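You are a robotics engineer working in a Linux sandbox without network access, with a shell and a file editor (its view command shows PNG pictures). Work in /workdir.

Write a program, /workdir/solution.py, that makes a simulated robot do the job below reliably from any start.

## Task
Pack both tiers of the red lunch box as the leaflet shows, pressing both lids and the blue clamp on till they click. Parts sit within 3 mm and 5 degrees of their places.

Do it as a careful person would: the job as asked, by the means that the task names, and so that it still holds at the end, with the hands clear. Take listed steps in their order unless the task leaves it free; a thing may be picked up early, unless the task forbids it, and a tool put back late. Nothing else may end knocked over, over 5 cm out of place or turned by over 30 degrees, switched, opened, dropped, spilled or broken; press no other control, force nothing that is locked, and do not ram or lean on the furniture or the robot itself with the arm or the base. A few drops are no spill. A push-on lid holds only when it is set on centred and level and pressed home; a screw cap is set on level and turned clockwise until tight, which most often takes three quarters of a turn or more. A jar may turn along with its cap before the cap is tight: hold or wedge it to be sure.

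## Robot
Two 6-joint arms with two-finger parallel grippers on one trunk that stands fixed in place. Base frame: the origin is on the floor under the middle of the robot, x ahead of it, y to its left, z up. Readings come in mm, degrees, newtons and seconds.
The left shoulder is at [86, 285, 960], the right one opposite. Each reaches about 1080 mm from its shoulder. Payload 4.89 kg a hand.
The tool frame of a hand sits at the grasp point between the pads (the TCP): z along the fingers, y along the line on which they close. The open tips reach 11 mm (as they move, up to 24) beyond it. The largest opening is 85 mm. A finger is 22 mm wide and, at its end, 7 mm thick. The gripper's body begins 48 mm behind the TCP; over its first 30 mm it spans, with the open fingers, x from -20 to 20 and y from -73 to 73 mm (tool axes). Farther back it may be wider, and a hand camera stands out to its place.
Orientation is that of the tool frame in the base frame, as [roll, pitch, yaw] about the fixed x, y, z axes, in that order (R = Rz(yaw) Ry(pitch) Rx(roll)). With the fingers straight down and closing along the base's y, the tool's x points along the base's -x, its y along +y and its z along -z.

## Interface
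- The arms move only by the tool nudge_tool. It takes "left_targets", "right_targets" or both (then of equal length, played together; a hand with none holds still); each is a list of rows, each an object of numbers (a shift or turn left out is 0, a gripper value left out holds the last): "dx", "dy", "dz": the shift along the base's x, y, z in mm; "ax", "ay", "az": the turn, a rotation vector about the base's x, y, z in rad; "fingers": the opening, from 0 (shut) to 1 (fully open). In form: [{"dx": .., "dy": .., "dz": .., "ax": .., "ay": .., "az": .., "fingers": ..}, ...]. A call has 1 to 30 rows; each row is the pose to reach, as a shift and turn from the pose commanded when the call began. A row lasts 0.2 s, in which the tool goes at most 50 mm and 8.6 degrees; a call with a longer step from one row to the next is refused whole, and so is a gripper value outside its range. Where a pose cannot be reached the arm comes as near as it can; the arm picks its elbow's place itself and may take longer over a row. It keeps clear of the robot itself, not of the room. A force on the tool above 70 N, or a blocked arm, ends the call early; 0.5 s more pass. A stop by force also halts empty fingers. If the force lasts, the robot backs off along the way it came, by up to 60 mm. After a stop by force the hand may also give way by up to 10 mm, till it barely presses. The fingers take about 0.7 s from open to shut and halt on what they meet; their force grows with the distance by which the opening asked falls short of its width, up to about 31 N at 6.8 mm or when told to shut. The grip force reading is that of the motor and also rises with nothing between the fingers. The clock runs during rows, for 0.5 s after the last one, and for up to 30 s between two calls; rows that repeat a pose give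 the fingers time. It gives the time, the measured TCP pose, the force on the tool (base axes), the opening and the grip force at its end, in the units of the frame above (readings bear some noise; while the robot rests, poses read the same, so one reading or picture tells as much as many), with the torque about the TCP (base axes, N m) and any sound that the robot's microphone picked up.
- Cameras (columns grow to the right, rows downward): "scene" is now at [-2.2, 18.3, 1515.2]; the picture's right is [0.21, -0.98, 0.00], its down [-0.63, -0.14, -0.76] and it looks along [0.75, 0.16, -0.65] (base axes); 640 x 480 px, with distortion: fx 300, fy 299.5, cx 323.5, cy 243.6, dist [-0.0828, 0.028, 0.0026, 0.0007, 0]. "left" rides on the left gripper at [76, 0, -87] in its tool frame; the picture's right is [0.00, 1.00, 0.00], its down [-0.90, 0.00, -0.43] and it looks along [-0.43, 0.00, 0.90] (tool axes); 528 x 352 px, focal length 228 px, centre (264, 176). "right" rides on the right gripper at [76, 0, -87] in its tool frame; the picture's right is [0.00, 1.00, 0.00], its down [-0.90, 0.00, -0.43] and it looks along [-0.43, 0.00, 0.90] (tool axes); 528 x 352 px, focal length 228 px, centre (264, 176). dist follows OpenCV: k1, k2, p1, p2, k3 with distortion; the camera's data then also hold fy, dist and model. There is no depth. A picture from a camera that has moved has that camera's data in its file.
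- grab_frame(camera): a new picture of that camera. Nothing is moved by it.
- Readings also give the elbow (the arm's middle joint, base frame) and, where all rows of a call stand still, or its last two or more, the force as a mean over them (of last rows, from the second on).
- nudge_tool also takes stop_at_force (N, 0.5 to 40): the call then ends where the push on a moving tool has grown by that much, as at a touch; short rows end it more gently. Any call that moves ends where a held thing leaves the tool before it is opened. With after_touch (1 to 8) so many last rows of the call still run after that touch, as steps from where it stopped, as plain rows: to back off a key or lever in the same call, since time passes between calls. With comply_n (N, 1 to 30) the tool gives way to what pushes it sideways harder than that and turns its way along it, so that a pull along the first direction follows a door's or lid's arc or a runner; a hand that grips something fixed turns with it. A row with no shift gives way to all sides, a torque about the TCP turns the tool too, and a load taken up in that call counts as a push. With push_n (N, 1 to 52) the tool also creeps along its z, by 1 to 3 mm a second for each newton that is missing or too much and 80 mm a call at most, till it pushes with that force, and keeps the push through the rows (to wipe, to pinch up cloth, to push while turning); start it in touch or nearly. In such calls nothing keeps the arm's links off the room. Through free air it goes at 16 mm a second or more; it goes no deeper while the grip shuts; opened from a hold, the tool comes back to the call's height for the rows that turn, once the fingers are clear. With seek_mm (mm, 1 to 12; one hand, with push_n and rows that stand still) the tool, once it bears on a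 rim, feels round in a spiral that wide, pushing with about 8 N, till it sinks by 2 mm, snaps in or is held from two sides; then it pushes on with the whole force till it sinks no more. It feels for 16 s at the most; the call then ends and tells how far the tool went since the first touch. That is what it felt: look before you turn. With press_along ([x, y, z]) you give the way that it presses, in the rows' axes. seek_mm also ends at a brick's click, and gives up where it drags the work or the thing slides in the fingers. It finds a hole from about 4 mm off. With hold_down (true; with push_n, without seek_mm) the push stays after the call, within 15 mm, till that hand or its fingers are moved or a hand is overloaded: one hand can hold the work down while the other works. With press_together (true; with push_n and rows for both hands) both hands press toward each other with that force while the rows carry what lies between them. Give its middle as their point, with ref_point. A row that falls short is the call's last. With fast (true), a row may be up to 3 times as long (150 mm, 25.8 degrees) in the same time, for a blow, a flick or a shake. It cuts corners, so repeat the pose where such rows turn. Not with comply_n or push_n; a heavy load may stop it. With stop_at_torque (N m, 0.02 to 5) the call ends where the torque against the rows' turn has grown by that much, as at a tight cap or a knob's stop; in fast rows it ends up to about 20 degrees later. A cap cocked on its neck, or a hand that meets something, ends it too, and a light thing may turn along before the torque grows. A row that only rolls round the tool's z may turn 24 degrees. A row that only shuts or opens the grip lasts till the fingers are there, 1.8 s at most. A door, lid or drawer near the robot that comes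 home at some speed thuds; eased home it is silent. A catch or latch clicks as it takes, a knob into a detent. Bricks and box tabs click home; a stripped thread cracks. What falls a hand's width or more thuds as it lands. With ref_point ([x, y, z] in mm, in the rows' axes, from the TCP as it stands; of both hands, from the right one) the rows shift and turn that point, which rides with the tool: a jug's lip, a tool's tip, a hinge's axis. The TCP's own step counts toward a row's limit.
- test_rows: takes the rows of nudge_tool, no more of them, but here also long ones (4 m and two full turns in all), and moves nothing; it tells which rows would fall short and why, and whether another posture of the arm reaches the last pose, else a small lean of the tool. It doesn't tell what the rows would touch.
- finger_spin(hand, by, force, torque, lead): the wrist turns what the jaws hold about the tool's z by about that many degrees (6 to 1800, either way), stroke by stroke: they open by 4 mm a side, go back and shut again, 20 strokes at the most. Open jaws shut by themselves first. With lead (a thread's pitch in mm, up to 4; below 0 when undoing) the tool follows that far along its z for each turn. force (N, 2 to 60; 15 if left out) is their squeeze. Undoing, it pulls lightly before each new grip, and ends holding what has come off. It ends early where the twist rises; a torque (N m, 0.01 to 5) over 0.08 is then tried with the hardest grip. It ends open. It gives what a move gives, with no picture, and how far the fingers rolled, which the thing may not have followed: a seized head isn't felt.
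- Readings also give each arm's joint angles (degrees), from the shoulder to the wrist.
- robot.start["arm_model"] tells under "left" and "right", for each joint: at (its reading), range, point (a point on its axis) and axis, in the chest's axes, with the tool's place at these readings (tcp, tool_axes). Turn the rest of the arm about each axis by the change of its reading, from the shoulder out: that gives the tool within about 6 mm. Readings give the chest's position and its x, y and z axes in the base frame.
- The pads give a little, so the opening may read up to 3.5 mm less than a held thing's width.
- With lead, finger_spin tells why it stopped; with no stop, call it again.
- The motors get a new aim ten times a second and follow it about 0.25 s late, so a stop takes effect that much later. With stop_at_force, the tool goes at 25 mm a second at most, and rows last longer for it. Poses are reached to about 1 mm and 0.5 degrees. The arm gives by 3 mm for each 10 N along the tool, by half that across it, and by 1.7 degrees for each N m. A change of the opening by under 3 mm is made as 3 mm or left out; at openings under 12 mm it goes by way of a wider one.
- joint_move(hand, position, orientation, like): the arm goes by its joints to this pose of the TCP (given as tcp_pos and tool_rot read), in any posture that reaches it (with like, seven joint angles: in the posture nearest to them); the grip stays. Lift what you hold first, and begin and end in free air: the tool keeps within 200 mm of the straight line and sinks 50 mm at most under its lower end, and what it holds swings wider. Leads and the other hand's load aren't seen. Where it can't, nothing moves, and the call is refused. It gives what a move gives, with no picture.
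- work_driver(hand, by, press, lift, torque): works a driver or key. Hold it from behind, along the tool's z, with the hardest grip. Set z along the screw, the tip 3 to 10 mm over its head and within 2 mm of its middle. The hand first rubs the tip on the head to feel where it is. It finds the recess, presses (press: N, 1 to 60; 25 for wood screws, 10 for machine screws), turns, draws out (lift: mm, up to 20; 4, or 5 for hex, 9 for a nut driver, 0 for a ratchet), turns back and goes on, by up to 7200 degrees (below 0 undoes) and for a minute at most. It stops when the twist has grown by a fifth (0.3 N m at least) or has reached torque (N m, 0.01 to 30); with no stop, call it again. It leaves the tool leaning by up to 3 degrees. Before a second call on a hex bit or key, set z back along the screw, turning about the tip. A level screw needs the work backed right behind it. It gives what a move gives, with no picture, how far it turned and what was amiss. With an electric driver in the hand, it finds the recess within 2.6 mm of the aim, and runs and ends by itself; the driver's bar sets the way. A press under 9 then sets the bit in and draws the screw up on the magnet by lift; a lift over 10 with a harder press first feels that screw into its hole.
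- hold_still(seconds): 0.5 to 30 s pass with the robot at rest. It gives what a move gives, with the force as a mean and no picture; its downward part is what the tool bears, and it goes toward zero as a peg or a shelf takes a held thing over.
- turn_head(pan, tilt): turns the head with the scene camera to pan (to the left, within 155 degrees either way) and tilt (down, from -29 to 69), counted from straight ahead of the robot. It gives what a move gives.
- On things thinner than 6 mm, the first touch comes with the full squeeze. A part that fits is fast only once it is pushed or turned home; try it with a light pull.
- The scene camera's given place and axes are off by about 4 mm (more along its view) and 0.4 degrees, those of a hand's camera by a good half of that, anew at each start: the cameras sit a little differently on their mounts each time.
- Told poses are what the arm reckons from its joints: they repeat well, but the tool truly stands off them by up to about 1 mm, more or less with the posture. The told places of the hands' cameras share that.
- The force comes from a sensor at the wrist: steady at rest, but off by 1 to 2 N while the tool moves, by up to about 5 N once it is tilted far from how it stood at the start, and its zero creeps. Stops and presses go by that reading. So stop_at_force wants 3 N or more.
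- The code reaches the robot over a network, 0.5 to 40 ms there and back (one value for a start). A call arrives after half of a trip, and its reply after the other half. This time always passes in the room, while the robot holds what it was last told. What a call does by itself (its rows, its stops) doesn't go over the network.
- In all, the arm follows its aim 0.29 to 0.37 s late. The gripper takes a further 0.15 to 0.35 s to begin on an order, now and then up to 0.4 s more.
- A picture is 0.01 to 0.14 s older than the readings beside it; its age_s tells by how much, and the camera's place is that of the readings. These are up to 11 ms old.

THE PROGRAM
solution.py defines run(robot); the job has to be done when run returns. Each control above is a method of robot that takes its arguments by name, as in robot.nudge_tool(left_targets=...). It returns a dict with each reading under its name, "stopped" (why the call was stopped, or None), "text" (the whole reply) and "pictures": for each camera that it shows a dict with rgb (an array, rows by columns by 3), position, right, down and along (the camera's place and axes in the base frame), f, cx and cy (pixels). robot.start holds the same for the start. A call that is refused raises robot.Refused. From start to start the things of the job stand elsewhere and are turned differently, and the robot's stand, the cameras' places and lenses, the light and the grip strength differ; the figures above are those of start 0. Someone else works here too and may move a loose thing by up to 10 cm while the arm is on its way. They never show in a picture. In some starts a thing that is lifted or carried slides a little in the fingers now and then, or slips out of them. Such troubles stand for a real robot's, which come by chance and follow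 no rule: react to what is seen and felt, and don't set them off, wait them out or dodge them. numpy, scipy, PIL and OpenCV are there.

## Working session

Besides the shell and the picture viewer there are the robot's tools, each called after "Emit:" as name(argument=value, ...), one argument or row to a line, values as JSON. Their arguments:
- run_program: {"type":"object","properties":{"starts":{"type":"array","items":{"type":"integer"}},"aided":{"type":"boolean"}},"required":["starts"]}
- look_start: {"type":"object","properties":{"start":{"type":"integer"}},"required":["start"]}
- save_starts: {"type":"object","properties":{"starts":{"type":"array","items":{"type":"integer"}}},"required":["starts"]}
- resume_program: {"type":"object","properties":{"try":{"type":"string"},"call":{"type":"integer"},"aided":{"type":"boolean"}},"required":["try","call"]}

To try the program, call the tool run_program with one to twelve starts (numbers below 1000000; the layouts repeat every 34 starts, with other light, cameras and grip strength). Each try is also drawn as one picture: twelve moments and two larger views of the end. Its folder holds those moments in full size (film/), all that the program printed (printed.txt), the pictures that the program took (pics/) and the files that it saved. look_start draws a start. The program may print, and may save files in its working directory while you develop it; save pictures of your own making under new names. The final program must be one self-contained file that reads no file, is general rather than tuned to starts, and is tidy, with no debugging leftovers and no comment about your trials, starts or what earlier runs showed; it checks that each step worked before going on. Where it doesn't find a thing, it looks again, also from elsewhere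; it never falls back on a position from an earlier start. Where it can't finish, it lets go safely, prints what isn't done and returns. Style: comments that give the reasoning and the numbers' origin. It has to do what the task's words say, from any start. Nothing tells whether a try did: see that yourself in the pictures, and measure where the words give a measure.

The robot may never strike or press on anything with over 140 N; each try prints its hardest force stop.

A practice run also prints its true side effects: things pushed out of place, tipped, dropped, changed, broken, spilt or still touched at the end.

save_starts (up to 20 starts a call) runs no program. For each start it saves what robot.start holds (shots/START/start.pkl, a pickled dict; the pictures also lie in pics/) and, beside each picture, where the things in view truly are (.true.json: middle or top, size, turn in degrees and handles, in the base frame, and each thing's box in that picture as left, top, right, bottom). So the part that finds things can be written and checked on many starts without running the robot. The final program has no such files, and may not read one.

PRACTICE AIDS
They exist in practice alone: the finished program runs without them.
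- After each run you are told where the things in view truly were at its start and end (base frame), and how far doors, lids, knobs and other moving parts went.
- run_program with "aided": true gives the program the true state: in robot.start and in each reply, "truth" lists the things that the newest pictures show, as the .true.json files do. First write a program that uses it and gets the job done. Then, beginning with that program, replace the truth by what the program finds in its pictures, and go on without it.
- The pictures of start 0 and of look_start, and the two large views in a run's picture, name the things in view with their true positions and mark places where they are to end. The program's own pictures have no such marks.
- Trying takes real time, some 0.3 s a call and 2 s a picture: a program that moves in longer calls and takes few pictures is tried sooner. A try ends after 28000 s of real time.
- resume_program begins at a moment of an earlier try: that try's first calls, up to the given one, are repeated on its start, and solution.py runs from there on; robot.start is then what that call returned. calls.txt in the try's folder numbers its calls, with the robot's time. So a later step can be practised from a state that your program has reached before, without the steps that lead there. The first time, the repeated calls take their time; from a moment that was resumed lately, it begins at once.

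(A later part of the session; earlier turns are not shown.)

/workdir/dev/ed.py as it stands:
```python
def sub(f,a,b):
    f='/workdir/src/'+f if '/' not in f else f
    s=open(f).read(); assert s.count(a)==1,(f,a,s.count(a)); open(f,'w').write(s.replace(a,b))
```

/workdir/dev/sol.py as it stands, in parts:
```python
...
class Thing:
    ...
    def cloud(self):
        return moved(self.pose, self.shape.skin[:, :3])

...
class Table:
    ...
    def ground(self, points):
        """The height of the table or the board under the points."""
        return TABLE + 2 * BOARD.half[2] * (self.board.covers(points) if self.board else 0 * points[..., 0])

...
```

```bash
cd /workdir; cat src/e_arm.py; cat dev/hooks.py dev/build.py dev/two.sh dev/e28.py
```

```text
# ---------------------------------------------------------------------- arms

FULL_STRETCH = 808      # upper arm and forearm are 425 and 392 long; the elbow stays a little bent
ROOMY = 18              # clearance that is enough for travelling
WARY = TABLE + 140      # below this height the hand comes down slowly: the tallest part is 115 high
OPEN = 85
SNUG = 3                # how much wider than a part the fingers have to open at least
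SLACK = 0.6             # least grip force on food; empty fingers read up to 0.2


def posture(sign, tools):
    """For tool poses: the arm's stretch, its last joint's angle, and points along its
    wrist and forearm.  The lengths are those of the robot's arm model."""
    shoulder = np.array([60, 420 * sign, 960])
    fingers, thumb = tools[..., :3, 2], tools[..., :3, 0]
    wrist = tools[..., :3, 3] - 242 * fingers - shoulder
    radius = np.maximum(np.hypot(wrist[..., 0], wrist[..., 1]), 135)
    swing = np.arctan2(wrist[..., 1], wrist[..., 0]) + sign * np.arcsin(134 / radius)
    aside = np.stack([-np.sin(swing), np.cos(swing), 0 * swing], -1)
    link = unit(np.cross(fingers, aside))
    joint = wrist - 100 * link
    forearm = joint + 134 * sign * aside
    roll = np.degrees(np.arctan2((thumb * np.cross(link, fingers)).sum(-1), -(thumb * link).sum(-1)))
    links = np.stack([joint, (joint + forearm) / 2] + [forearm * share for share in (1, 0.87, 0.74)], -2)
    return np.linalg.norm(forearm, axis=-1), roll, links + shoulder


def blend(a, b, step=40, winding=0):
    """Poses from a to b, each at most a step and 7.5 degrees after the last.  The turn
    is split into a lean and a turn about the vertical, so what is level at both
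    ends stays level on the way."""
    lean = turn_vector(turn_onto(b[2, :3], a[2, :3]))
    yaw = heading(b[:3, :3] @ (a[:3, :3] @ turn(lean))[0]) + winding
    shift = b[:3, 3] - a[:3, 3]
    count = int(max(length(shift) / step, (abs(yaw) + length(lean)) / 7.5)) + 1
    return [pose(a[:3, 3] + t * shift, turn(Z * yaw * t) @ a[:3, :3] @ turn(lean * t))
            for t in np.arange(1, count + 1) / count]


def block_gap(points, blocks, gap):
    """The least distance from the points to the blocks, if it is under the given gap."""
    for x0, x1, y0, y1, z0, z1 in blocks:
        x, y, z = points[:, (points[2] > z0 - gap) & (points[2] < z1 + gap)]
        apart = np.maximum.reduce([x0 - x, x - x1, y0 - y, y - y1, z0 - z, z - z1])
        gap = min(gap, apart.min(initial=gap))
    return float(gap)


@functools.lru_cache(maxsize=256)
def hand_corners(opening):
    return np.vstack([block((x0, x1), (-y1, y1), (z0, z1)) for x0, x1, _, y1, z0, z1 in hand_blocks(opening)])


def hand_gap(tool, opening, points, gap=ROOMY):
    local = moved(inverse(tool).astype(np.float32), points).T
    local[1] = np.abs(local[1])
    return block_gap(local[:, (np.abs(local[0]) < 94 + gap) & (local[1] < 85 + gap)], hand_blocks(opening), gap)


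class Space:
    """The room that the table and some things leave for an arm.  Where a part is taken
    or set down, the floor is what it rests on and the rim what it has to be lifted over."""

    def __init__(self, table, things, floor=TABLE, rim=TABLE):
        self.table, self.rim = table, rim
        self.middles = np.array([thing.middle for thing in things]).reshape(-1, 3)
        self.radii = np.array([thing.shape.radius for thing in things])
        self.clouds = []
        for thing in things:
            cloud, up = thing.cloud(), thing.shape.skin[:, 3:] @ thing.pose[2, :3]
            cloud = cloud[(up > -0.9) & (cloud[:, 2] > floor + 1) & ((up < 0.9) | (thing is not table.board))]
            self.clouds.append(cloud[np.argsort(cloud[:, 2])].astype(np.float32))

    def lift(self, bottom):
        """How far a part with its bottom at this height goes straight up to be free."""
        return np.maximum(self.rim + 12 - bottom, 25)

    def points(self, around, radius):
        """The things' surface points near these places and not far below them."""
        apart = np.linalg.norm(self.middles[:, None] - around, axis=2).min(1) - self.radii
        lowest = around[:, 2].min() - radius
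        return np.vstack([np.empty((0, 3), np.float32)]
                         + [cloud[np.searchsorted(cloud[:, 2], lowest):]
                            for cloud, near in zip(self.clouds, apart < radius + 60) if near])

    def headroom(self, points):
        return float((points[:, 2] - self.table.ground(points)).min())

    def gap(self, arm, tool, opening, enough=ROOMY):
        """The clearance of the hand and the arm from the things, up to what is enough."""
        corners = moved(tool, hand_corners(opening))
        links = posture(arm.sign, tool)[2]
        thick = 62      # the wrist's housings reach this far from their axes
        gap = min(enough, self.headroom(links) - thick) if self.headroom(corners) > -0.5 else -9
        if gap > 0:
            near = self.points(links, thick + gap)
            gap = min([gap] + [np.linalg.norm(near - link, axis=1).min(initial=1e3) - thick for link in links])
        return hand_gap(tool, opening, self.points(corners, gap), gap) if gap > 0 else gap

    def shaft(self, arm, tool, opening, enough=12):
        """The clearance at a pose and on the way straight up from it."""
        for height in (0, 14, 30):
            enough = self.gap(arm, shifted(tool, Z * height), opening, enough) if enough > 0 else enough
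        return enough

    def widest(self, arm, tool, width):
        """The opening that leaves the fingers as much room outside as toward the part."""
        return max((width + 2 * play for play in (1.5, 2, 3, 4, 5, 6.5, 8)), key=lambda opening: min(
            (opening - width) / 2, self.shaft(arm, tool, opening) + (opening - width) / 8))

    def load_gap(self, shape, place, enough=ROOMY):
        """The clearance of a part's bounding block."""
        corners = moved(place, shape.corners)
        local = moved(inverse(place), self.points(corners, enough)).T
        return block_gap(local, [np.c_[-shape.half, shape.half].ravel()], min(enough, self.headroom(corners)))


class Arm:
    """One arm with its gripper and camera, and the part that it holds."""

    def __init__(self, robot, side, table):
        self.robot, self.side, self.table = robot, side, table
        self.sign = 1 if side == 'left' else -1
        self.load = self.hold = self.grip = None    # the held part, its pose in the tool frame, the grip
        self.clicked = False
        self.bias = 0.0                             # added to its heights; found by touching the table
        self.read(robot.start)
        self.aim = self.tool
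        self.camera = Camera(robot.start['pictures'][side], self.tool)
        self.parking = pose((450, 560 * self.sign, 1050), turn(Y * 180))

    def read(self, reply):
        def value(name):
            return np.array(reply[f'{self.side}_{name}'], float)

        self.tool = pose(value('tcp_pos') + Z * self.bias,
                         Rotation.from_euler('xyz', value('tool_rot'), degrees=True).as_matrix())
        self.force, self.torque = value('contact_force'), 1000 * value('ft_torque')
        self.opening, self.squeeze = float(value('width')), float(value('grasp_force'))
        self.clicked |= any(sound in str(reply.get('heard')) for sound in ('snap', 'click'))
        if self.load:
            self.load.pose = self.tool @ self.hold

    def sense(self, count=4):
        """Force, torque (N mm) and grip force at rest, as means that even out their noise."""
        readings = []
        for _ in range(count):
            self.read(self.robot.hold_still(seconds=0.5))
            readings.append((self.force, self.torque, self.squeeze))
        return [np.mean(values, 0) for values in zip(*readings)]

    def space(self):
        return Space(self.table, self.table.without(self.load))

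    def strain(self, tools):
        """A cost for leaning and for nearing the arm's limits; infinite beyond them."""
        stretch, roll, _ = posture(self.sign, tools)
        lean = np.degrees(np.arccos(np.clip(-tools[..., 2, 2], -1, 1)))
        cost = (lean / 20) ** 2 + np.maximum(stretch - 780, 0) / 20 + np.maximum(np.abs(roll) - 120, 0) / 40
        return np.where((stretch < FULL_STRETCH) & (np.abs(roll) < 165) & (lean < 63), cost, np.inf)

    # ---- moving

    def nudge(self, poses, opening, **options):
        """One call of the robot's tool; returns why it was stopped, if it was."""
        rows = []
        for target in poses + poses[-1:]:
            values = np.r_[target[:3, 3] - self.aim[:3, 3],
                           np.radians(turn_vector(target[:3, :3] @ self.aim[:3, :3].T))]
            rows.append(dict(zip(('dx', 'dy', 'dz', 'ax', 'ay', 'az'), values.tolist())))
            if opening is not None:
                rows[-1]['fingers'] = float(np.clip((opening - 0.4) / OPEN, 0, 1))
        try:
            reply = self.robot.nudge_tool(**{f'{self.side}_targets': rows}, **options)
        except self.robot.Refused as refusal:
            raise Mishap(f'a move was refused ({refusal})') from refusal
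        self.read(reply)
        return reply['stopped'] or ''

    def play(self, poses, opening=None, pressing=False, **options):
        """Goes through the poses and comes to rest; returns whether a touch ended it early.
        Unless the tool is pressing, the next move counts from where it is measured."""
        target, alarms = poses[-1], 0
        while poses:
            batch, poses = poses[:20], poses[20:]       # 20 rows stay under half a turn
            stopped = self.nudge(batch, opening, **options)
            self.aim = batch[-1] if pressing and not stopped else self.tool
            if ('force' in stopped and 'stop_at_force' in options) or (stopped and opening is not None):
                return True
            if 'left the tool' in stopped and alarms < 4 and self.load and self.feels_load():
                # The pads only lost touch for a moment: go on from here.
                alarms += 1
                here = int(np.argmin([np.linalg.norm((tool - self.aim)[:3] * (300, 300, 300, 1)) for tool in batch]))
                poses = blend(self.aim, batch[here]) + batch[here + 1:] + poses
            elif stopped:
                raise Mishap(f'the {self.side} arm was {stopped}')
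        if not pressing and length(self.tool[:3, 3] - target[:3, 3]) > 6:
            raise Mishap(f'the {self.side} arm fell short')
        return False

    def go(self, target, step=25, **options):
        """Moves straight, so many mm in a row."""
        return self.play(blend(self.aim, target, step), **options)

    def rise(self, height):
        self.play(self.within_reach(blend(self.aim, shifted(self.aim, Z * height), 15)))

    def set_fingers(self, opening, rows=3):
        """The call is repeated if it ends early, as it does when the pads lose touch for a moment."""
        if abs(opening - self.opening) > 1:
            for _ in range(6):
                if not self.play([self.aim] * rows, opening):
                    break

    def close_on(self, grip):
        """Grips a part; returns whether the fingers hold it.  They follow an order only to half a
        millimetre, which is much for a gentle grip, so a slack one is taken anew, a bit tighter."""
        if not grip.ask:
            self.set_fingers(0)
            # The pads give by up to 3.5 mm.
            return max(grip.width - 3.5, grip.width / 2) < self.opening < grip.width + 1.6
        for tighter in (0, 0.2, 0.4, 0.7, 1, 1.4):
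            self.set_fingers(grip.ask - tighter, 10)
            if self.sense()[2] > SLACK:
                return True
            self.set_fingers(grip.width + SNUG)
        return False

    def feels_load(self):
        return self.sense()[2] > SLACK / 2 if self.grip.ask else self.opening > self.grip.width / 2

    def within_reach(self, poses):
        """The poses, drawn in toward the shoulder where they are too far."""
        poses = np.array(poses)
        for _ in range(4):
            stretch, _, links = posture(self.sign, poses)
            inward = unit((links[:, -1] - links[:, -2]) * (1, 1, 0))
            poses[:, :3, 3] += inward * np.maximum(stretch - FULL_STRETCH, 0)[:, None]
        return list(poses)

    def clearance(self, space, tool):
        opening = round(self.opening)
        gap = min(space.gap(self, tool, opening), space.headroom(moved(tool, hand_corners(opening))))
        return min(gap, space.load_gap(self.load.shape, tool @ self.hold)) if self.load else gap

    def clear_above(self, tool):
        """The lowest pose over this one that is within reach and has room all round."""
        space = self.space()
        poses = self.within_reach([shifted(tool, Z * height) for height in range(0, 200, 10)])
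        return next((tool for tool in poses if self.clearance(space, tool) >= ROOMY), poses[-1])

    def travel(self, target):
        """Goes up, across and down, as low as there is room, turning the way that
        the wrist's last joint allows."""
        space, start = self.space(), self.aim
        tight = min(self.clearance(space, start), self.clearance(space, target), 8) - 1
        for level in np.arange(min(start[2, 3], max(target[2, 3], WARY)), 1200, 25):
            ends = [shifted(end, Z * max(level - end[2, 3], 0)) for end in (start, target)]
            for winding in (0, -360, 360):
                across = self.within_reach(ends[:1] + blend(*ends, 40, winding))
                roll = posture(self.sign, np.array(across))[1]
                if np.abs(np.diff(roll)).max() > 90 or np.abs(roll).max() > 173:
                    continue
                up, down = (self.within_reach(blend(*pair)) for pair in ((start, ends[0]), (ends[1], target)))
                if (all(self.clearance(space, tool) >= ROOMY for tool in across)
                        and all(self.clearance(space, tool) > tight for tool in up + down)):
                    high = [tool for tool in down if tool[2, 3] > min(WARY, ends[1][2, 3] - 3)]
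                    self.play(up + across + high)
                    self.creep(down[len(high):])
                    return
        raise Mishap(f'the {self.side} arm has no free way')

    def creep(self, poses):
        """Goes slowly down to where someone may have put something since the last look."""
        start = self.aim
        if poses and self.play(poses, stop_at_force=10):
            self.go(start)
            raise Mishap(f'the {self.side} hand met something that has been moved')

    def park(self):
        if length(self.tool[:3, 3] - self.parking[:3, 3]) > 10:
            self.travel(self.parking)

    # ---- looking

    def look(self):
        """A picture from where the hand is."""
        rgb = self.robot.grab_frame(camera=self.side)['pictures'][self.side]['rgb']
        return View(rgb, self.camera, self.tool, self.opening)

    def viewpoint(self, eye, course, slant, ray=Z):
        """The tool pose in which a ray of the camera starts at the eye, and runs with this
        heading at this angle from straight down."""
        ray = self.camera.mount[:3, :3] @ ray
        axes = turn(Z * course) @ turn(Y * (180 - slant)) @ turn_onto(ray, Z)
        return pose(eye - axes @ self.camera.mount[:3, 3], axes)

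    def viewpoints(self, thing, count, distance):
        """Tool poses from which much of the thing shows, from different sides."""
        space, others = self.space(), self.table.without(thing)
        rays = unit(np.array([(0, -0.18, 1), (0, 0.1, 1)]))     # over the fingers or between them
        options = []
        for course, slant, ray in itertools.product(range(0, 360, 30), (22, 34, 46), rays):
            sight = turn(Z * course) @ turn(Y * -slant) @ -Z
            tool = self.viewpoint(thing.middle - distance * sight, course, slant, ray)
            strain = float(self.strain(tool))
            if strain < 9 and self.clearance(space, tool) >= ROOMY:
                seen = seen_skin(thing, View(None, self.camera, tool, self.opening), others, thing.shape.sparse)[1]
                options.append((tool, sight, seen, strain, float(posture(self.sign, tool)[1])))
        chosen, roll = [], posture(self.sign, self.tool)[1]

        def worth(option):
            _, sight, seen, strain, its_roll = option
            new = seen & ~np.any([other[2] for other in chosen] + [~seen], axis=0)
            apart = min([1.0] + [angle(sight, other[1]) / 50 for other in chosen])
            return (new.sum() + seen.sum() * apart) / (1 + strain / 20 + abs(its_roll - roll) / 1500)

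        while options and len(chosen) < count:
            chosen.append(options.pop(int(np.argmax([worth(option) for option in options]))))
        return [option[0] for option in sorted(chosen, key=lambda option: abs(option[4] - roll))]

    def look_at(self, thing, count=2, farther=0):
        """Pictures of the thing from several sides, from where it fills a fifth or more of their height."""
        self.set_fingers(OPEN)
        views = []
        for extra in (0, 50, 100):
            for tool in self.viewpoints(thing, count - len(views), 150 + thing.shape.radius + farther + extra):
                self.travel(tool)
                views.append(self.look())
            if len(views) == count:
                break
        return views


# ======================= development hooks (not part of the final program)
import pickle, time, traceback
np.set_printoptions(suppress=True, precision=1, linewidth=200)
_NAME = {'lunch box': BOX, 'box divider': DIVIDER, 'side dish tier': TIER, 'rice roll': ROLL, 'sesame toast finger': TOAST, 'salad cup': SALAD, 'stew cup': STEW, 'omelette slice': OMELETTE, 'small sausage': SAUSAGE, 'cherry tomato': TOMATO, 'broccoli floret': BROCCOLI}
_S = dict(truth=[], calls=0, pics=0, t=0, events=[], job=None, seen={}, verbose=False, last=None)


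class _Robot:
    def __init__(self, robot):
        self._r = robot; self.start = robot.start; self.Refused = robot.Refused

    def __getattr__(self, name):
        f = getattr(self._r, name)

        def call(**kw):
            rep = f(**kw); _S['calls'] += 1; _S['last'] = rep
            if name == 'grab_frame':
                _S['pics'] += 1; _S['truth'] = rep.get('truth') or []
            _S['t'] = rep.get('time_s', _S['t'])
            if rep.get('heard') or (rep.get('stopped') and 'as much as was asked' not in rep['stopped']):
                log('   !', rep.get('heard'), (rep.get('stopped') or '')[:200])
            return rep
        return call


def log(*a):
    with open('log.txt', 'a') as f:
        _print(f"[{_S['calls']}]", *a, file=f)


import builtins
_print = builtins.print


def print(*a):
    log('>>', *a)


def _true(thing):
    c = [t for t in _S['truth'] if _NAME.get(t['name']) is thing.shape]
    return min(c, key=lambda t: length(thing.middle - t['centre'])) if c else None


def _err(thing):
    t = _true(thing)
    if not t:
        return '(no truth)'
    sh = thing.shape
    y = t['yaw'] + (90 if sh in (ROLL, TOAST, DIVIDER) else 0)
    dy = (heading(thing.pose[:3, 0]) - y + 90) % 180 - 90 if sh.form != 'round' else 0
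    return f"err {thing.middle - t['centre']} yaw {dy:.1f} tilt {thing.tilt:.0f}/{t['tilt']}"


def _event(kind, thing, views, **more):
    job = _S['job']
    _S['events'].append(dict(kind=kind, call=_S['calls'], subject=job.table.things.index(thing) if thing in job.table.things else None,
        things=[(t.shape.name, t.pose, t.packed) for t in job.table.things], levels=[t.level for t in job.table.things], truth=_S['truth'],
        views=[(v.number, v.side, v.tool, v.opening) for v in views], **more))


def _wrap(cls, name):
    def deco(g):
        f = getattr(cls, name)
        static = isinstance(cls.__dict__[name], staticmethod)
        h = lambda *a, **k: g(f, *a, **k)
        setattr(cls, name, staticmethod(h) if static else h)
    return deco


@_wrap(Arm, 'look')
def _(f, arm):
    v = f(arm); v.number, v.side, v.opening = _S['calls'], arm.side, arm.opening
    _S['view'] = v
    return v


@_wrap(Job, 'take_stock')
def _(f, job):
    _S['job'] = job; f(job)
    log('stock', ' '.join(f'{t.shape.name[:3]}{t.score:.2f}' for t in job.table.things), 'bias', [round(a.bias, 2) for a in job.arms], [a.camera.error for a in job.arms])


@_wrap(Table, 'locate')
def _(f, table, thing, views, radius):
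    _event('locate', thing, views, radius=radius); before = thing.pose
    r = f(table, thing, views, radius)
    s = ''
    if thing.shape in (ROLL, TOAST):
        s = f'ses {strewn(thing.shape, np.array(twins(thing.shape, thing.pose)), views, table.without(thing)).max():.2f}'
    log(f'  locate {thing.shape.name} r{radius} {r} at {thing.middle} s{thing.score:.2f} moved {length(thing.middle - before[:3, 3]):.1f}', _err(thing), s)
    return r


@_wrap(Table, 'follow')
def _(f, table, base, views, *ignored):
    _event('follow', base, views); before = base.pose
    r = f(table, base, views, *ignored)
    log(f'  follow {base.shape.name} s{base.score:.2f} moved {base.middle - before[:3, 3]} {heading(base.pose[:3, 0]) - heading(before[:3, 0]):.2f}', _err(base))
    return r


@_wrap(Job, 'carry')
def _(f, job, thing, move, place=None):
    if move:
        a, b = move.start @ move.grip.tool, move.goal @ move.grip.tool
        log(f'MOVE {thing.shape.name} {move.arm.side} -> {"place" if place else move.goal[:3, 3]} c{move.cost:.1f} g{move.grip.cost:.1f} w{move.grip.width:.0f} lean {angle(a[:3, 2], -Z):.0f}>{angle(b[:3, 2], -Z):.0f} tilt {thing.tilt:.0f}>{angle(move.goal[:3, 2], Z):.0f}')
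    return f(job, thing, move, place)


@_wrap(Job, 'measure_load')
def _(f, job, arm):
    before, thing = arm.hold, arm.load
    try:
        return f(job, arm)
    finally:
        now = thing.pose; thing.pose = arm.tool @ before; _event('load', thing, [_S['view']]); thing.pose = now
        thing.shape.form == 'flat' and log(f'  in hand s{thing.score:.2f} shift {arm.hold[:3, 3] - before[:3, 3]} turn {turn_vector(arm.hold[:3, :3] @ before[:3, :3].T)} opening {arm.opening}', _err(thing))


@_wrap(Fitting, 'next_offset')
def _(f, fitting, offset, above, lever):
    r = f(fitting, offset, above, lever)
    log(f'  feel at {np.round(offset, 2)} above {above:.1f} lever {lever} F {_S["F"]:.1f} -> {r}')
    return r


@_wrap(Job, 'feel')
def _(f, arm, free):
    r = f(arm, free); _S['F'] = arm.force[2] - free[0][2]
    return r


@_wrap(Job, 'press_home')
def _(f, arm, tool):
    out = []; go = arm.go; _S['F'] = 0
    def logged(*a, **k):
        r = go(*a, **k); out.append(f'{arm.tool[2, 3] - tool[2, 3]:.1f}/{arm.force[2]:.0f}N/{length(arm.torque[:2]) / 1000:.1f}'); return r
    arm.go = logged; z = arm.tool[2, 3] - tool[2, 3]
    try:
        r = f(arm, tool)
    finally:
        del arm.go
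    log(f'  press from {z:.1f}: {r}', ' '.join(out))
    return r


@_wrap(Arm, 'close_on')
def _(f, arm, grip):
    out = []; sense = arm.sense
    def logged(*a):
        r = sense(*a); out.append(f'{arm.opening}/{r[2]:.1f}'); return r
    arm.sense = logged
    try:
        r = f(arm, grip)
    finally:
        del arm.sense
    log(f'  close w{grip.width:.1f} {r} {arm.opening}/{arm.squeeze}', ' '.join(out))
    return r


@_wrap(Arm, 'go')
def _(f, arm, target, *a, **k):
    r = f(arm, target, *a, **k)
    if r and arm.tool[2, 3] - target[2, 3] > 2 and (not arm.load or arm.load.shape.form != 'flat'):
        log(f'  stop {arm.tool[2, 3] - target[2, 3]:.1f} above; F {arm.tool[:3, :3].T @ arm.force} T {arm.tool[:3, :3].T @ arm.torque}')
    return r


@_wrap(Job, 'let_go')
def _(f, job, arm, opening, lift):
    log(f'  let go at bottom {arm.load.corners()[:, 2].min() - TABLE if arm.load else 0:.1f} F {arm.force} opening {arm.opening}>{opening:.1f}')
    f(job, arm, opening, lift)


@_wrap(Job, 'misplaced')
def _(f, job, place, allowed):
    r = f(job, place, allowed); thing = place.thing; base = job.base_of(place); goal = place.pose(base)
    t, b = _true(thing), _true(base); s = ''
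    if t and b:
        a = min((b['yaw'], b['yaw'] + 180), key=lambda a: -turn(Z * a)[:, 0] @ base.pose[:3, 0])
        s = f"TRUE {turn(Z * -a) @ (np.array(t['centre']) - b['centre']) * (1, 1, 0) - place.local[:3, 3]} tilt {t['tilt']}"
    if thing.packed and (r or not place.done):
        log(f'  check {thing.shape.name} {"OFF" if r else "ok"} {base.pose[:3, :3].T @ (thing.middle - goal[:3, 3])} turn {mismatch(thing.shape, thing.pose, goal):.1f}', s)
    return r


_run = run


def run(robot):
    t0 = time.time()
    import os; log('cwd', os.getcwd())
    try:
        _run(_Robot(robot))
    except Exception:
        print(traceback.format_exc().strip())
    job = _S['job']
    if job:
        pickle.dump(dict(events=_S['events'], inside=job.table.inside, edge=job.table.edge,
                         cameras={a.side: a.camera.__dict__ for a in job.arms}), open('events.pkl', 'wb'))
    _print(open('log.txt').read().splitlines()[-1][:200])
    log('END', _S['t'], 'pics', _S['pics'], 'real', round(time.time() - t0), 'cpu', round(time.process_time()))
import sys,glob
src=''.join(open(f).read() for f in sorted(glob.glob('/workdir/src/*.py')))
for extra in sys.argv[1:]:
    src+=open(f'/workdir/dev/{extra}.py').read()
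compile(src,'solution.py','exec'); open('/workdir/solution.py','w').write(src); print(len(src.splitlines()),'lines')
export OMP_NUM_THREADS=1 OPENBLAS_NUM_THREADS=1
python -c "import data"
python "$@" 0 > ../tmp/o1.txt 2>&1 & python "$@" 1 > ../tmp/o2.txt 2>&1; wait; cat ../tmp/o1.txt ../tmp/o2.txt
"""benchmark: locate with a perturbed belief"""
from ev import *
name=sys.argv[1]; packed=int(sys.argv[2]); D=float(sys.argv[3]); A=float(sys.argv[4]); part=int(sys.argv[5])
rng=np.random.default_rng(1); n=bad=0; t0=time.time(); errs=[]
E=[(r,e) for r in runs('022','024','025','026') for e in r.select('locate',name) if len(e['views'])<=3 and e['things'][e['subject']][2]==bool(packed)]
for r,e in E[part::2]:
    T,t,vs=r.load(e); tr=true(e,t)
    if not tr or length(t.middle-tr['centre'])>15: continue
    a=rng.uniform(0,6.3); t.pose=pose(t.middle+D*rng.uniform()*np.array([np.cos(a),np.sin(a),0]),turn(Z*rng.uniform(-A,A))@t.pose[:3,:3])
    ok=T.locate(t,vs,15); sh=t.shape
    y=tr['yaw']+(90 if sh in (ROLL,TOAST) else 0); dy=(heading(t.pose[:3,0])-y+90)%180-90 if sh.form!='round' and tr['tilt'] not in range(45,135) else 0
    err=t.middle-tr['centre']; n+=1; dt=abs(t.tilt-tr['tilt']) if sh is not TOMATO else 0
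    if sh in (OMELETTE,SAUSAGE): dt=min(dt,abs(180-t.tilt-tr['tilt'])) if sh is OMELETTE else 0
    if length(err)>2.6 or abs(dy)>4 or dt>6 or not ok:
        bad+=1; print(r.name[:3],r.name[9:],e["call"],f"ses{strewn(sh,np.array(twins(sh,t.pose)),vs,T.without(t)).max():.2f}" if sh in SESAME else "",f's{t.score:.2f}',err.round(1),f'y{dy:.0f} t{t.tilt:.0f}/{tr["tilt"]}')
    else: errs.append(t.score)
print(name,bad,'of',n,f'{(time.time()-t0)/n:.1f}s','scores',np.percentile(errs,(0,10,50)).round(2))
```

```bash
cd /workdir/dev; cat > /tmp/p.py <<'EOF'
from ed import sub
sub('d_table', "            sunk = (self.ground(thing.cloud()) - thing.cloud()[:, 2]).max()\n",
"            cloud = thing.cloud()\n            sunk = ((thing.level if thing.packed else self.ground(cloud)) - cloud[:, 2]).max()\n")
EOF
cat ed.py; PYTHONPATH=. python /tmp/p.py; nproc; time bash two.sh e28.py sausage 1 2 4
```

```text
def sub(f,a,b):
    f='/workdir/src/'+f if '/' not in f else f
    s=open(f).read(); assert s.count(a)==1,(f,a,s.count(a)); open(f,'w').write(s.replace(a,b))
2
sausage 0 of 10 0.5s scores [0.62 0.67 0.73]
026 84 632  s0.72 [-3.7 -4.6 -5.3] y-25 t27/0
sausage 1 of 10 0.7s scores [0.45 0.46 0.64]Traceback (most recent call last):
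  File "/tmp/p.py", line 2, in <module>
    sub('d_table', "            sunk = (self.ground(thing.cloud()) - thing.cloud()[:, 2]).max()\n",
    ~~~^^^^^^^^^^^^^^^^^^^^^^^^^^^^^^^^^^^^^^^^^^^^^^^^^^^^^^^^^^^^^^^^^^^^^^^^^^^^^^^^^^^^^^^^^^^^
    "            cloud = thing.cloud()\n            sunk = ((thing.level if thing.packed else self.ground(cloud)) - cloud[:, 2]).max()\n")
    ^^^^^^^^^^^^^^^^^^^^^^^^^^^^^^^^^^^^^^^^^^^^^^^^^^^^^^^^^^^^^^^^^^^^^^^^^^^^^^^^^^^^^^^^^^^^^^^^^^^^^^^^^^^^^^^^^^^^^^^^^^^^^^^^^^^^^^
  File "/workdir/dev/ed.py", line 3, in sub
    s=open(f).read(); assert s.count(a)==1,(f,a,s.count(a)); open(f,'w').write(s.replace(a,b))
      ~~~~^^^
FileNotFoundError: [Errno 2] No such file or directory: '/workdir/src/d_table'

real	0m8.475s
user	0m13.566s
sys	0m0.411s
```

```bash
cd /workdir; cat src/f_plan.py
```

```text
# ------------------------------------------------------------------ planning

Grip = collections.namedtuple('Grip', 'tool width ask cost')
Move = collections.namedtuple('Move', 'cost arm grip start goal')


def pinch(spot, axis, width, ask, depths, lean, cost=0.0, offsets=(0,)):
    """Grips that close along an axis on a spot of a part and come from up to `lean` off
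    its top.  The tips go a depth past the spot, and the pads sit an offset beside it."""
    grips = []
    for sign, a, depth, offset in itertools.product((1, -1), range(-lean, min(lean + 1, 180), 10), depths, offsets):
        fingers = turn(axis * a) @ -(Y if axis is Z else Z)
        thumb = np.cross(sign * axis, fingers)
        place = spot + fingers * (depth - tip_reach(ask or width)) + thumb * offset
        grips.append(Grip(pose(place, np.c_[thumb, sign * axis, fingers]), width, ask,
                          cost + (depths[0] - depth) / 5 + abs(offset) / 6))
    return grips


def food_pinches(shape, asks, depths):
    """Long food is held by its ends, where the box leaves room for the fingers, or else by
    its sides.  `asks` are the openings for its three axes; the fingers start at least 4 mm
    farther out, since they do not make small steps as asked."""
    return [grip for axis, half, ask, cost in zip((X, Y, Z), shape.half, asks, (0, 4, 4))
            for grip in pinch(0 * Z, axis, max(2 * half, ask + 4.2 - SNUG), ask, depths, 180, cost,
                              (0, -2.5, 2.5, -5, 5) if axis is X else (0, -9, 9))]


def wall_pinches():
    return [grip for side in (-1, 1)
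            for spot, axis, cost in (((0, 50.5, 13), Y, 0), ((40, 50.5, 13), Y, 2), ((-40, 50.5, 13), Y, 2),
                                     ((84.5, 0, 13), X, 4))
            for grip in pinch(side * np.array(spot) * (1, 1, side), axis, 3, 0, (10,), 30, cost)]


def divider_pinches():
    """Lying flat, it offers only the 5 mm by which its flanges stand up from the plate.
    The corners of the pads can take one of them."""
    return pinch(9 * Z, Y, 2.9, 0, (10,), 40, 0, (0, -20, 20)) + [
        grip for spot in block((-47.25, 47.25), (-3.5, 3.5), [0]) for grip in pinch(spot, X, 2.1, 0, (0,), 90, 12, (-11, 11))]


@functools.cache
def grips_for(shape):
    """Rigid parts get the full squeeze.  Soft food would be crushed by that, so the fingers
    only close by as much as makes it push back with 1 to 2 N, ten times its weight.  Toast is
    stiff: half a millimetre does that, and a whole one would bring on 20 N and dent it."""
    grips = {
        BOX: wall_pinches,
        TIER: wall_pinches,
        DIVIDER: divider_pinches,
        INNER_LID: lambda: pinch(-0.5 * Z, Y, 6, 0, (5, 2, -1), 30) + pinch(-0.5 * Z, X, 60, 0, (5, 2, -1), 30, 8),
        LID: lambda: [grip for x in (-42.5, 42.5) for axis, width, cost in ((Y, 26, 0), (X, 52, 6))
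                      for grip in pinch((x, 0, 5.5), axis, width, 0, (4.5, 2, -1), 30, cost)],
        CLAMP: lambda: (pinch(47.5 * Z, Y, 8, 0, (7.5, 5, 2), 60)
                        + pinch(47.5 * Z, X, 50, 0, (7, 4.5, 2), 90, 6, (0, -3, 3))),
        ROLL: lambda: food_pinches(ROLL, (49.2, 30.4, 28.8), (10, 6, 3)),
        TOAST: lambda: food_pinches(TOAST, (51.5, 22.7, 19.8), (6.5, 3.5, 1, -2)),
        OMELETTE: lambda: food_pinches(OMELETTE, (37.9, 18.6, 22.4), (8, 5, 2, -1)),
        SAUSAGE: lambda: food_pinches(SAUSAGE, (40, 13.6, 13.6), (6, 3.5)),
        SALAD: lambda: pinch(11 * Z, Y, 45, 42, (14, 8), 70),
        STEW: lambda: pinch(11 * Z, Y, 45, 42, (14, 8), 70),
        TOMATO: lambda: pinch(0 * Z, Y, 23.8, 22.5, (7.5, 4), 40, 0, (0, -2, 2, -4, 4)),
        BROCCOLI: lambda: pinch(0 * Z, X, 23.8, 19, (8, 4), 180, 0, (0, -2, 2, -4, 4)),
    }[shape]()
    own = shape.skin[:, :3].astype(np.float32)
    return [grip for grip in grips
            if all(hand_gap(grip.tool, grip.width + play, own, 2) > 1.4 for play in (5, 16))]


def starts_for(thing):
    """The poses, each with a cost, in which the thing may be taken."""
    if thing.shape.form == 'round':
        return [(place, 0) for place in twins(thing.shape, thing.pose)]
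    if thing.shape is DIVIDER and thing.tilt < 5:
        # Far out the hand has to lean; this light part tips to suit the pads as they close.
        top = pose(Z * (thing.shape.half[2] - 9))
        return [(thing.pose @ top @ pose(axes=turn(X * a)) @ inverse(top), abs(a)) for a in (0, -10, 10, -20, 20)]
    return [(thing.pose, 0)]


class End:
    """One end of a move by one arm: what it costs to hold a part in any of these poses."""

    def __init__(self, arm, space, shape, options, grips, taking):
        self.arm, self.space, self.grips, self.taking = arm, space, grips, taking
        self.places, costs = map(np.array, zip(*options))
        self.tools = self.places[:, None] @ np.array([grip.tool for grip in grips])
        bottoms = (self.places[:, 2, :3] @ shape.corners.T).min(1) + self.places[:, 2, 3]
        raised = self.tools.copy()
        raised[..., 2, 3] += space.lift(bottoms)[:, None]
        # The tips swing down as they close; they stay 1.8 mm over what the part rests on.
        tips = np.array([hand_corners(round(grip.ask or grip.width))[:16] for grip in grips])
        lowest = np.einsum('pgk,gck->pgc', self.tools[..., 2, :3], tips).min(-1) + self.tools[..., 2, 3]
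        self.least = np.where(lowest > bottoms[:, None] + 1.8,
                              costs[:, None] + np.maximum(arm.strain(self.tools), arm.strain(raised)), np.inf)

    def best(self, index, limit):
        """The lowest cost with one of the grips, if it is under the limit, and the pose for it."""
        result, grip = (np.inf, None), self.grips[index]
        # The fingers need room to come down; in opening or closing they may just brush something.
        coming, after = (grip.width + SNUG, grip.ask or grip.width)[::1 if self.taking else -1]
        for k in np.argsort(self.least[:, index]):
            if self.least[k, index] >= min(limit, result[0]):
                break
            gap = self.space.shaft(self.arm, self.tools[k, index], coming)
            room = self.space.gap(self.arm, self.tools[k, index], after, 4) if gap > 0 else -9
            cost = self.least[k, index] + 9 * np.exp(-gap / 2.5) + 2 * np.exp(-room) - 0.11 if room > -1 else np.inf
            if cost < result[0]:
                result = (cost, self.places[k])
        return result


def best_move(arms, thing, goals, here, there):
    """The best way to take a thing to one of the goals, or None.  `here` and `there`
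    are the spaces at the two ends."""
    grips, best = grips_for(thing.shape), Move(60, None, None, None, None)
    # After mishaps the costs are shuffled a little, so as not to try the same thing for ever.
    shuffle = functools.partial(np.random.default_rng(thing.mishaps).uniform, 0, 2 * max(thing.mishaps - 1, 0))
    for arm in arms:
        take = End(arm, here, thing.shape, [(place, cost + shuffle()) for place, cost in starts_for(thing)], grips, True)
        put = End(arm, there, thing.shape, [(place, cost + shuffle()) for place, cost in goals], grips, False)
        own, put_least = np.array([grip.cost + shuffle() for grip in grips]), put.least.min(0)
        bounds = own + take.least.min(0) + put_least
        for index in np.argsort(bounds):
            if bounds[index] >= best.cost - 0.1:
                break
            taking, start = take.best(index, best.cost - own[index] - put_least[index])
            putting, goal = put.best(index, best.cost - own[index] - taking)
            if own[index] + taking + putting < best.cost:
                best = Move(own[index] + taking + putting, arm, grips[index], start, goal)
    return best if best.arm else None


def hand_down(points):
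    """Tool poses with the fingers straight down at these points."""
    tools = np.tile(pose(axes=turn(Y * 180)), points.shape[:-1] + (1, 1))
    tools[..., :3, 3] = points
    return tools


def spare_reach(arm, points):
    """By how much the arm could stretch farther, with its fingers straight down there."""
    return FULL_STRETCH - posture(arm.sign, hand_down(points))[0]


def free_spots(table, thing, arms, takers, keep_clear=()):
    """For each arm a few roomy spots near the thing that one of the takers reaches too."""
    room = table.room(table.without(thing, table.board) + list(keep_clear))
    points = MAP + Z * (TABLE + 60)
    merit = np.minimum(room, thing.shape.radius + 45) - np.linalg.norm(MAP[..., :2] - thing.middle[:2], axis=2) / 40
    merit += np.minimum(np.max([spare_reach(arm, points) for arm in takers], axis=0) - 40, 0)
    merit[room < length(thing.shape.half[:2]) + 5] = -np.inf
    spots = []
    for arm in arms:
        left = merit + np.minimum(spare_reach(arm, points) - 40, 0)
        for _ in range(2):
            spot = MAP[np.unravel_index(np.argmax(left), left.shape)]
            if left.max() > -30 and all(length(spot - other) > 20 for other in spots):
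                spots.append(spot)
            left[np.linalg.norm(MAP - spot, axis=2) < 60] = -np.inf
    return spots


def resting_goals(table, thing, spots):
    """Poses in which the thing may be set down on the spots: upright if possible, else on
    a side.  Then its top had better face the robot, as the hand will have to come from
    there, and another way than now, where it could not be righted."""
    goals, shape = [], thing.shape
    rolls = {0: 0}
    if shape.form == 'long' or (shape in (DIVIDER, CLAMP) and thing.tilt > 45):
        rolls = {0: 0, 90: 15, -90: 15, 180: 30}
    elif shape is BROCCOLI:
        rolls = {0: 0, TOPPLED: 15, 90: 17, 180: 30}
    for spot, yaw, roll in itertools.product(spots, range(0, 360, 30), rolls):
        axes = turn(Z * yaw) @ turn(X * roll)
        height = table.ground(spot) - (shape.corners @ axes[2]).min()
        again = roll and angle(axes[:, 2], thing.pose[:3, 2]) < 40
        goals.append((pose(spot + Z * height, axes), rolls[roll] + 12 * max(axes[0, 2] + 0.5 * bool(roll), 0) + 8 * again))
    return goals


def nearer_box(table, arms, places):
    """The nearest free pose of the box in which the arms reach all its places, and the
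    food that lies there.  A big part has to be reached by an arm that can fetch it."""
    box = table.of(BOX)[0]
    food = [thing for thing in table.things if thing.shape.form != 'flat' and not thing.packed]
    room = table.room(table.without(box, *food))
    options = np.array([pose(box.middle + shift, turn(Z * yaw) @ box.pose[:3, :3])
                        for shift in block(np.arange(-200, 41, 10), np.arange(-160, 161, 10), [0])
                        for yaw in range(-90, 91, 15)])
    spare = np.full(len(options), np.inf)
    for place in places:
        points = options[:, :3] @ place.local[:, 3] + Z * (place.level - TABLE + 2 * place.shape.half[2] + 45)
        points[:, 2] += 60 * (place.shape is CLAMP)
        fetchers = [arm for arm in arms if place.shape.form != 'flat' or place.shape is DIVIDER
                    or any(spare_reach(arm, thing.middle) > -60 for thing in table.of(place.shape))]
        spare = np.minimum(spare, np.max([spare_reach(arm, points) for arm in fetchers or arms], axis=0))
    rim = np.einsum('pij,nj->pni', options[:, :3, :3], block(np.linspace(-86, 86, 9), np.linspace(-54, 54, 7), [0]))
    cells = np.clip(((rim + options[:, None, :3, 3] - MAP[0, 0])[..., :2] / CELL).round().astype(int), 0, np.array(room.shape) - 1)
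    gaps = room[cells[..., 0], cells[..., 1]].min(1)
    local = np.einsum('pji,pnj->pni', options[:, :3, :3], np.array([thing.middle for thing in food]) - options[:, None, :3, 3])
    in_way = (np.abs(local[..., :2]) < BOX.half[:2] + np.array([thing.shape.radius + 4 for thing in food])[:, None]).all(-1)
    travel = np.linalg.norm(options[:, :3, 3] - box.middle, axis=1) + 30 * np.linalg.norm(options[:, :3, 0] - box.pose[:3, 0], axis=1)
    cost = travel + 60 * in_way.sum(1) + 4 * np.maximum(18 - gaps, 0) + np.where(spare > 15, 0, 300 - 10 * spare) + 1e4 * (gaps < 8)
    cost[np.argmin(travel)] = 0 if spare[np.argmin(travel)] > 5 else 1e3
    best = np.argmin(cost)
    return options[best], [thing for thing, near in zip(food, in_way[best] & (travel[best] > 1)) if near]


class Fitting:
    """Feels a rigid part into its place.  It weighs many guesses at how far the part is off
    (along, across, turned) by how well they explain where it has borne so far."""

    # Spots where a part can bear, mirrored to all four corners: x, y, the direction in which
    # it is then too far off, its play that way, and how much too high it then stays.
    PLUG = ((82, 40, 1, 0, 1, 6), (74, 48, 0, 1, 1, 6))
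    SPOTS = {DIVIDER: ((48, 7, 1, 0, 0.6, 42), (47, 7, 0, 1, 0.45, 32)),      # the box's rim, its ribs
             CLAMP: ((53, 14, -1, 0, 1, 92), (54, 14, 0, 1, 1, 31))}          # the lid, the box's lugs

    def __init__(self, shape):
        signs = block((-1, 1), (-1, 1), [1])[:, [0, 1, 0, 1, 2, 2]]
        spots = (np.array(self.SPOTS.get(shape, self.PLUG))[:, None] * signs).reshape(-1, 6)
        x, y, nx, ny, self.play, self.heights = spots.T
        self.spots, self.slopes = spots[:, :2], np.array([nx, ny, np.radians(x * ny - y * nx)])
        self.random = np.random.default_rng(0)
        self.guesses = self.random.standard_t(4, (6000, 3)) * (0.7, 0.7, 0.35)
        self.doubt = self.random.uniform(0.5, 1.2, (6000, 1))       # about the play

    def bearing(self, offset):
        return (self.guesses + offset) @ self.slopes > self.play * self.doubt

    def next_offset(self, offset, above, lever):
        """The best offset to try after the part, at this one, bore so high at this spot."""
        bearing = self.bearing(offset)
        height = (bearing * self.heights).max(1)
        spots = np.where((bearing & (self.heights == height[:, None]))[..., None], self.spots, np.nan)
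        apart = np.fmax(np.fmax(np.fmin.reduce(spots, 1) - lever, lever - np.fmax.reduce(spots, 1)), 0)
        likely = 0.05 + np.exp(-((apart / (0.2 * np.abs(self.spots).max(0) + 2)) ** 2).sum(1) / 2)
        weights = np.where(height > 0, likely * (0.1 + np.exp(-((height - above) / 6) ** 2)), 0.01)
        self.guesses = self.random.choice(self.guesses, len(weights), p=weights / weights.sum())
        self.guesses += self.random.normal(size=self.guesses.shape) * (0.12, 0.12, 0.06)    # the box may shift a little
        return max(-self.guesses[:200], key=lambda trial: np.mean(~self.bearing(trial).any(1)))
```

```bash
cd /workdir/dev; sed -i "s/sub('d_table'/sub('d_table.py'/" /tmp/p.py; PYTHONPATH=. python /tmp/p.py;  bash two.sh e28.py sausage 1 2 4; bash two.sh e28.py "omelette slice" 1 2 4; python build.py hooks
```

```text
sausage 0 of 10 0.5s scores [0.62 0.67 0.73]
sausage 0 of 10 0.6s scores [0.45 0.46 0.66]
omelette slice 0 of 11 0.7s scores [0.68 0.75 0.79]
omelette slice 0 of 10 0.7s scores [0.72 0.73 0.83]
2371 lines
```

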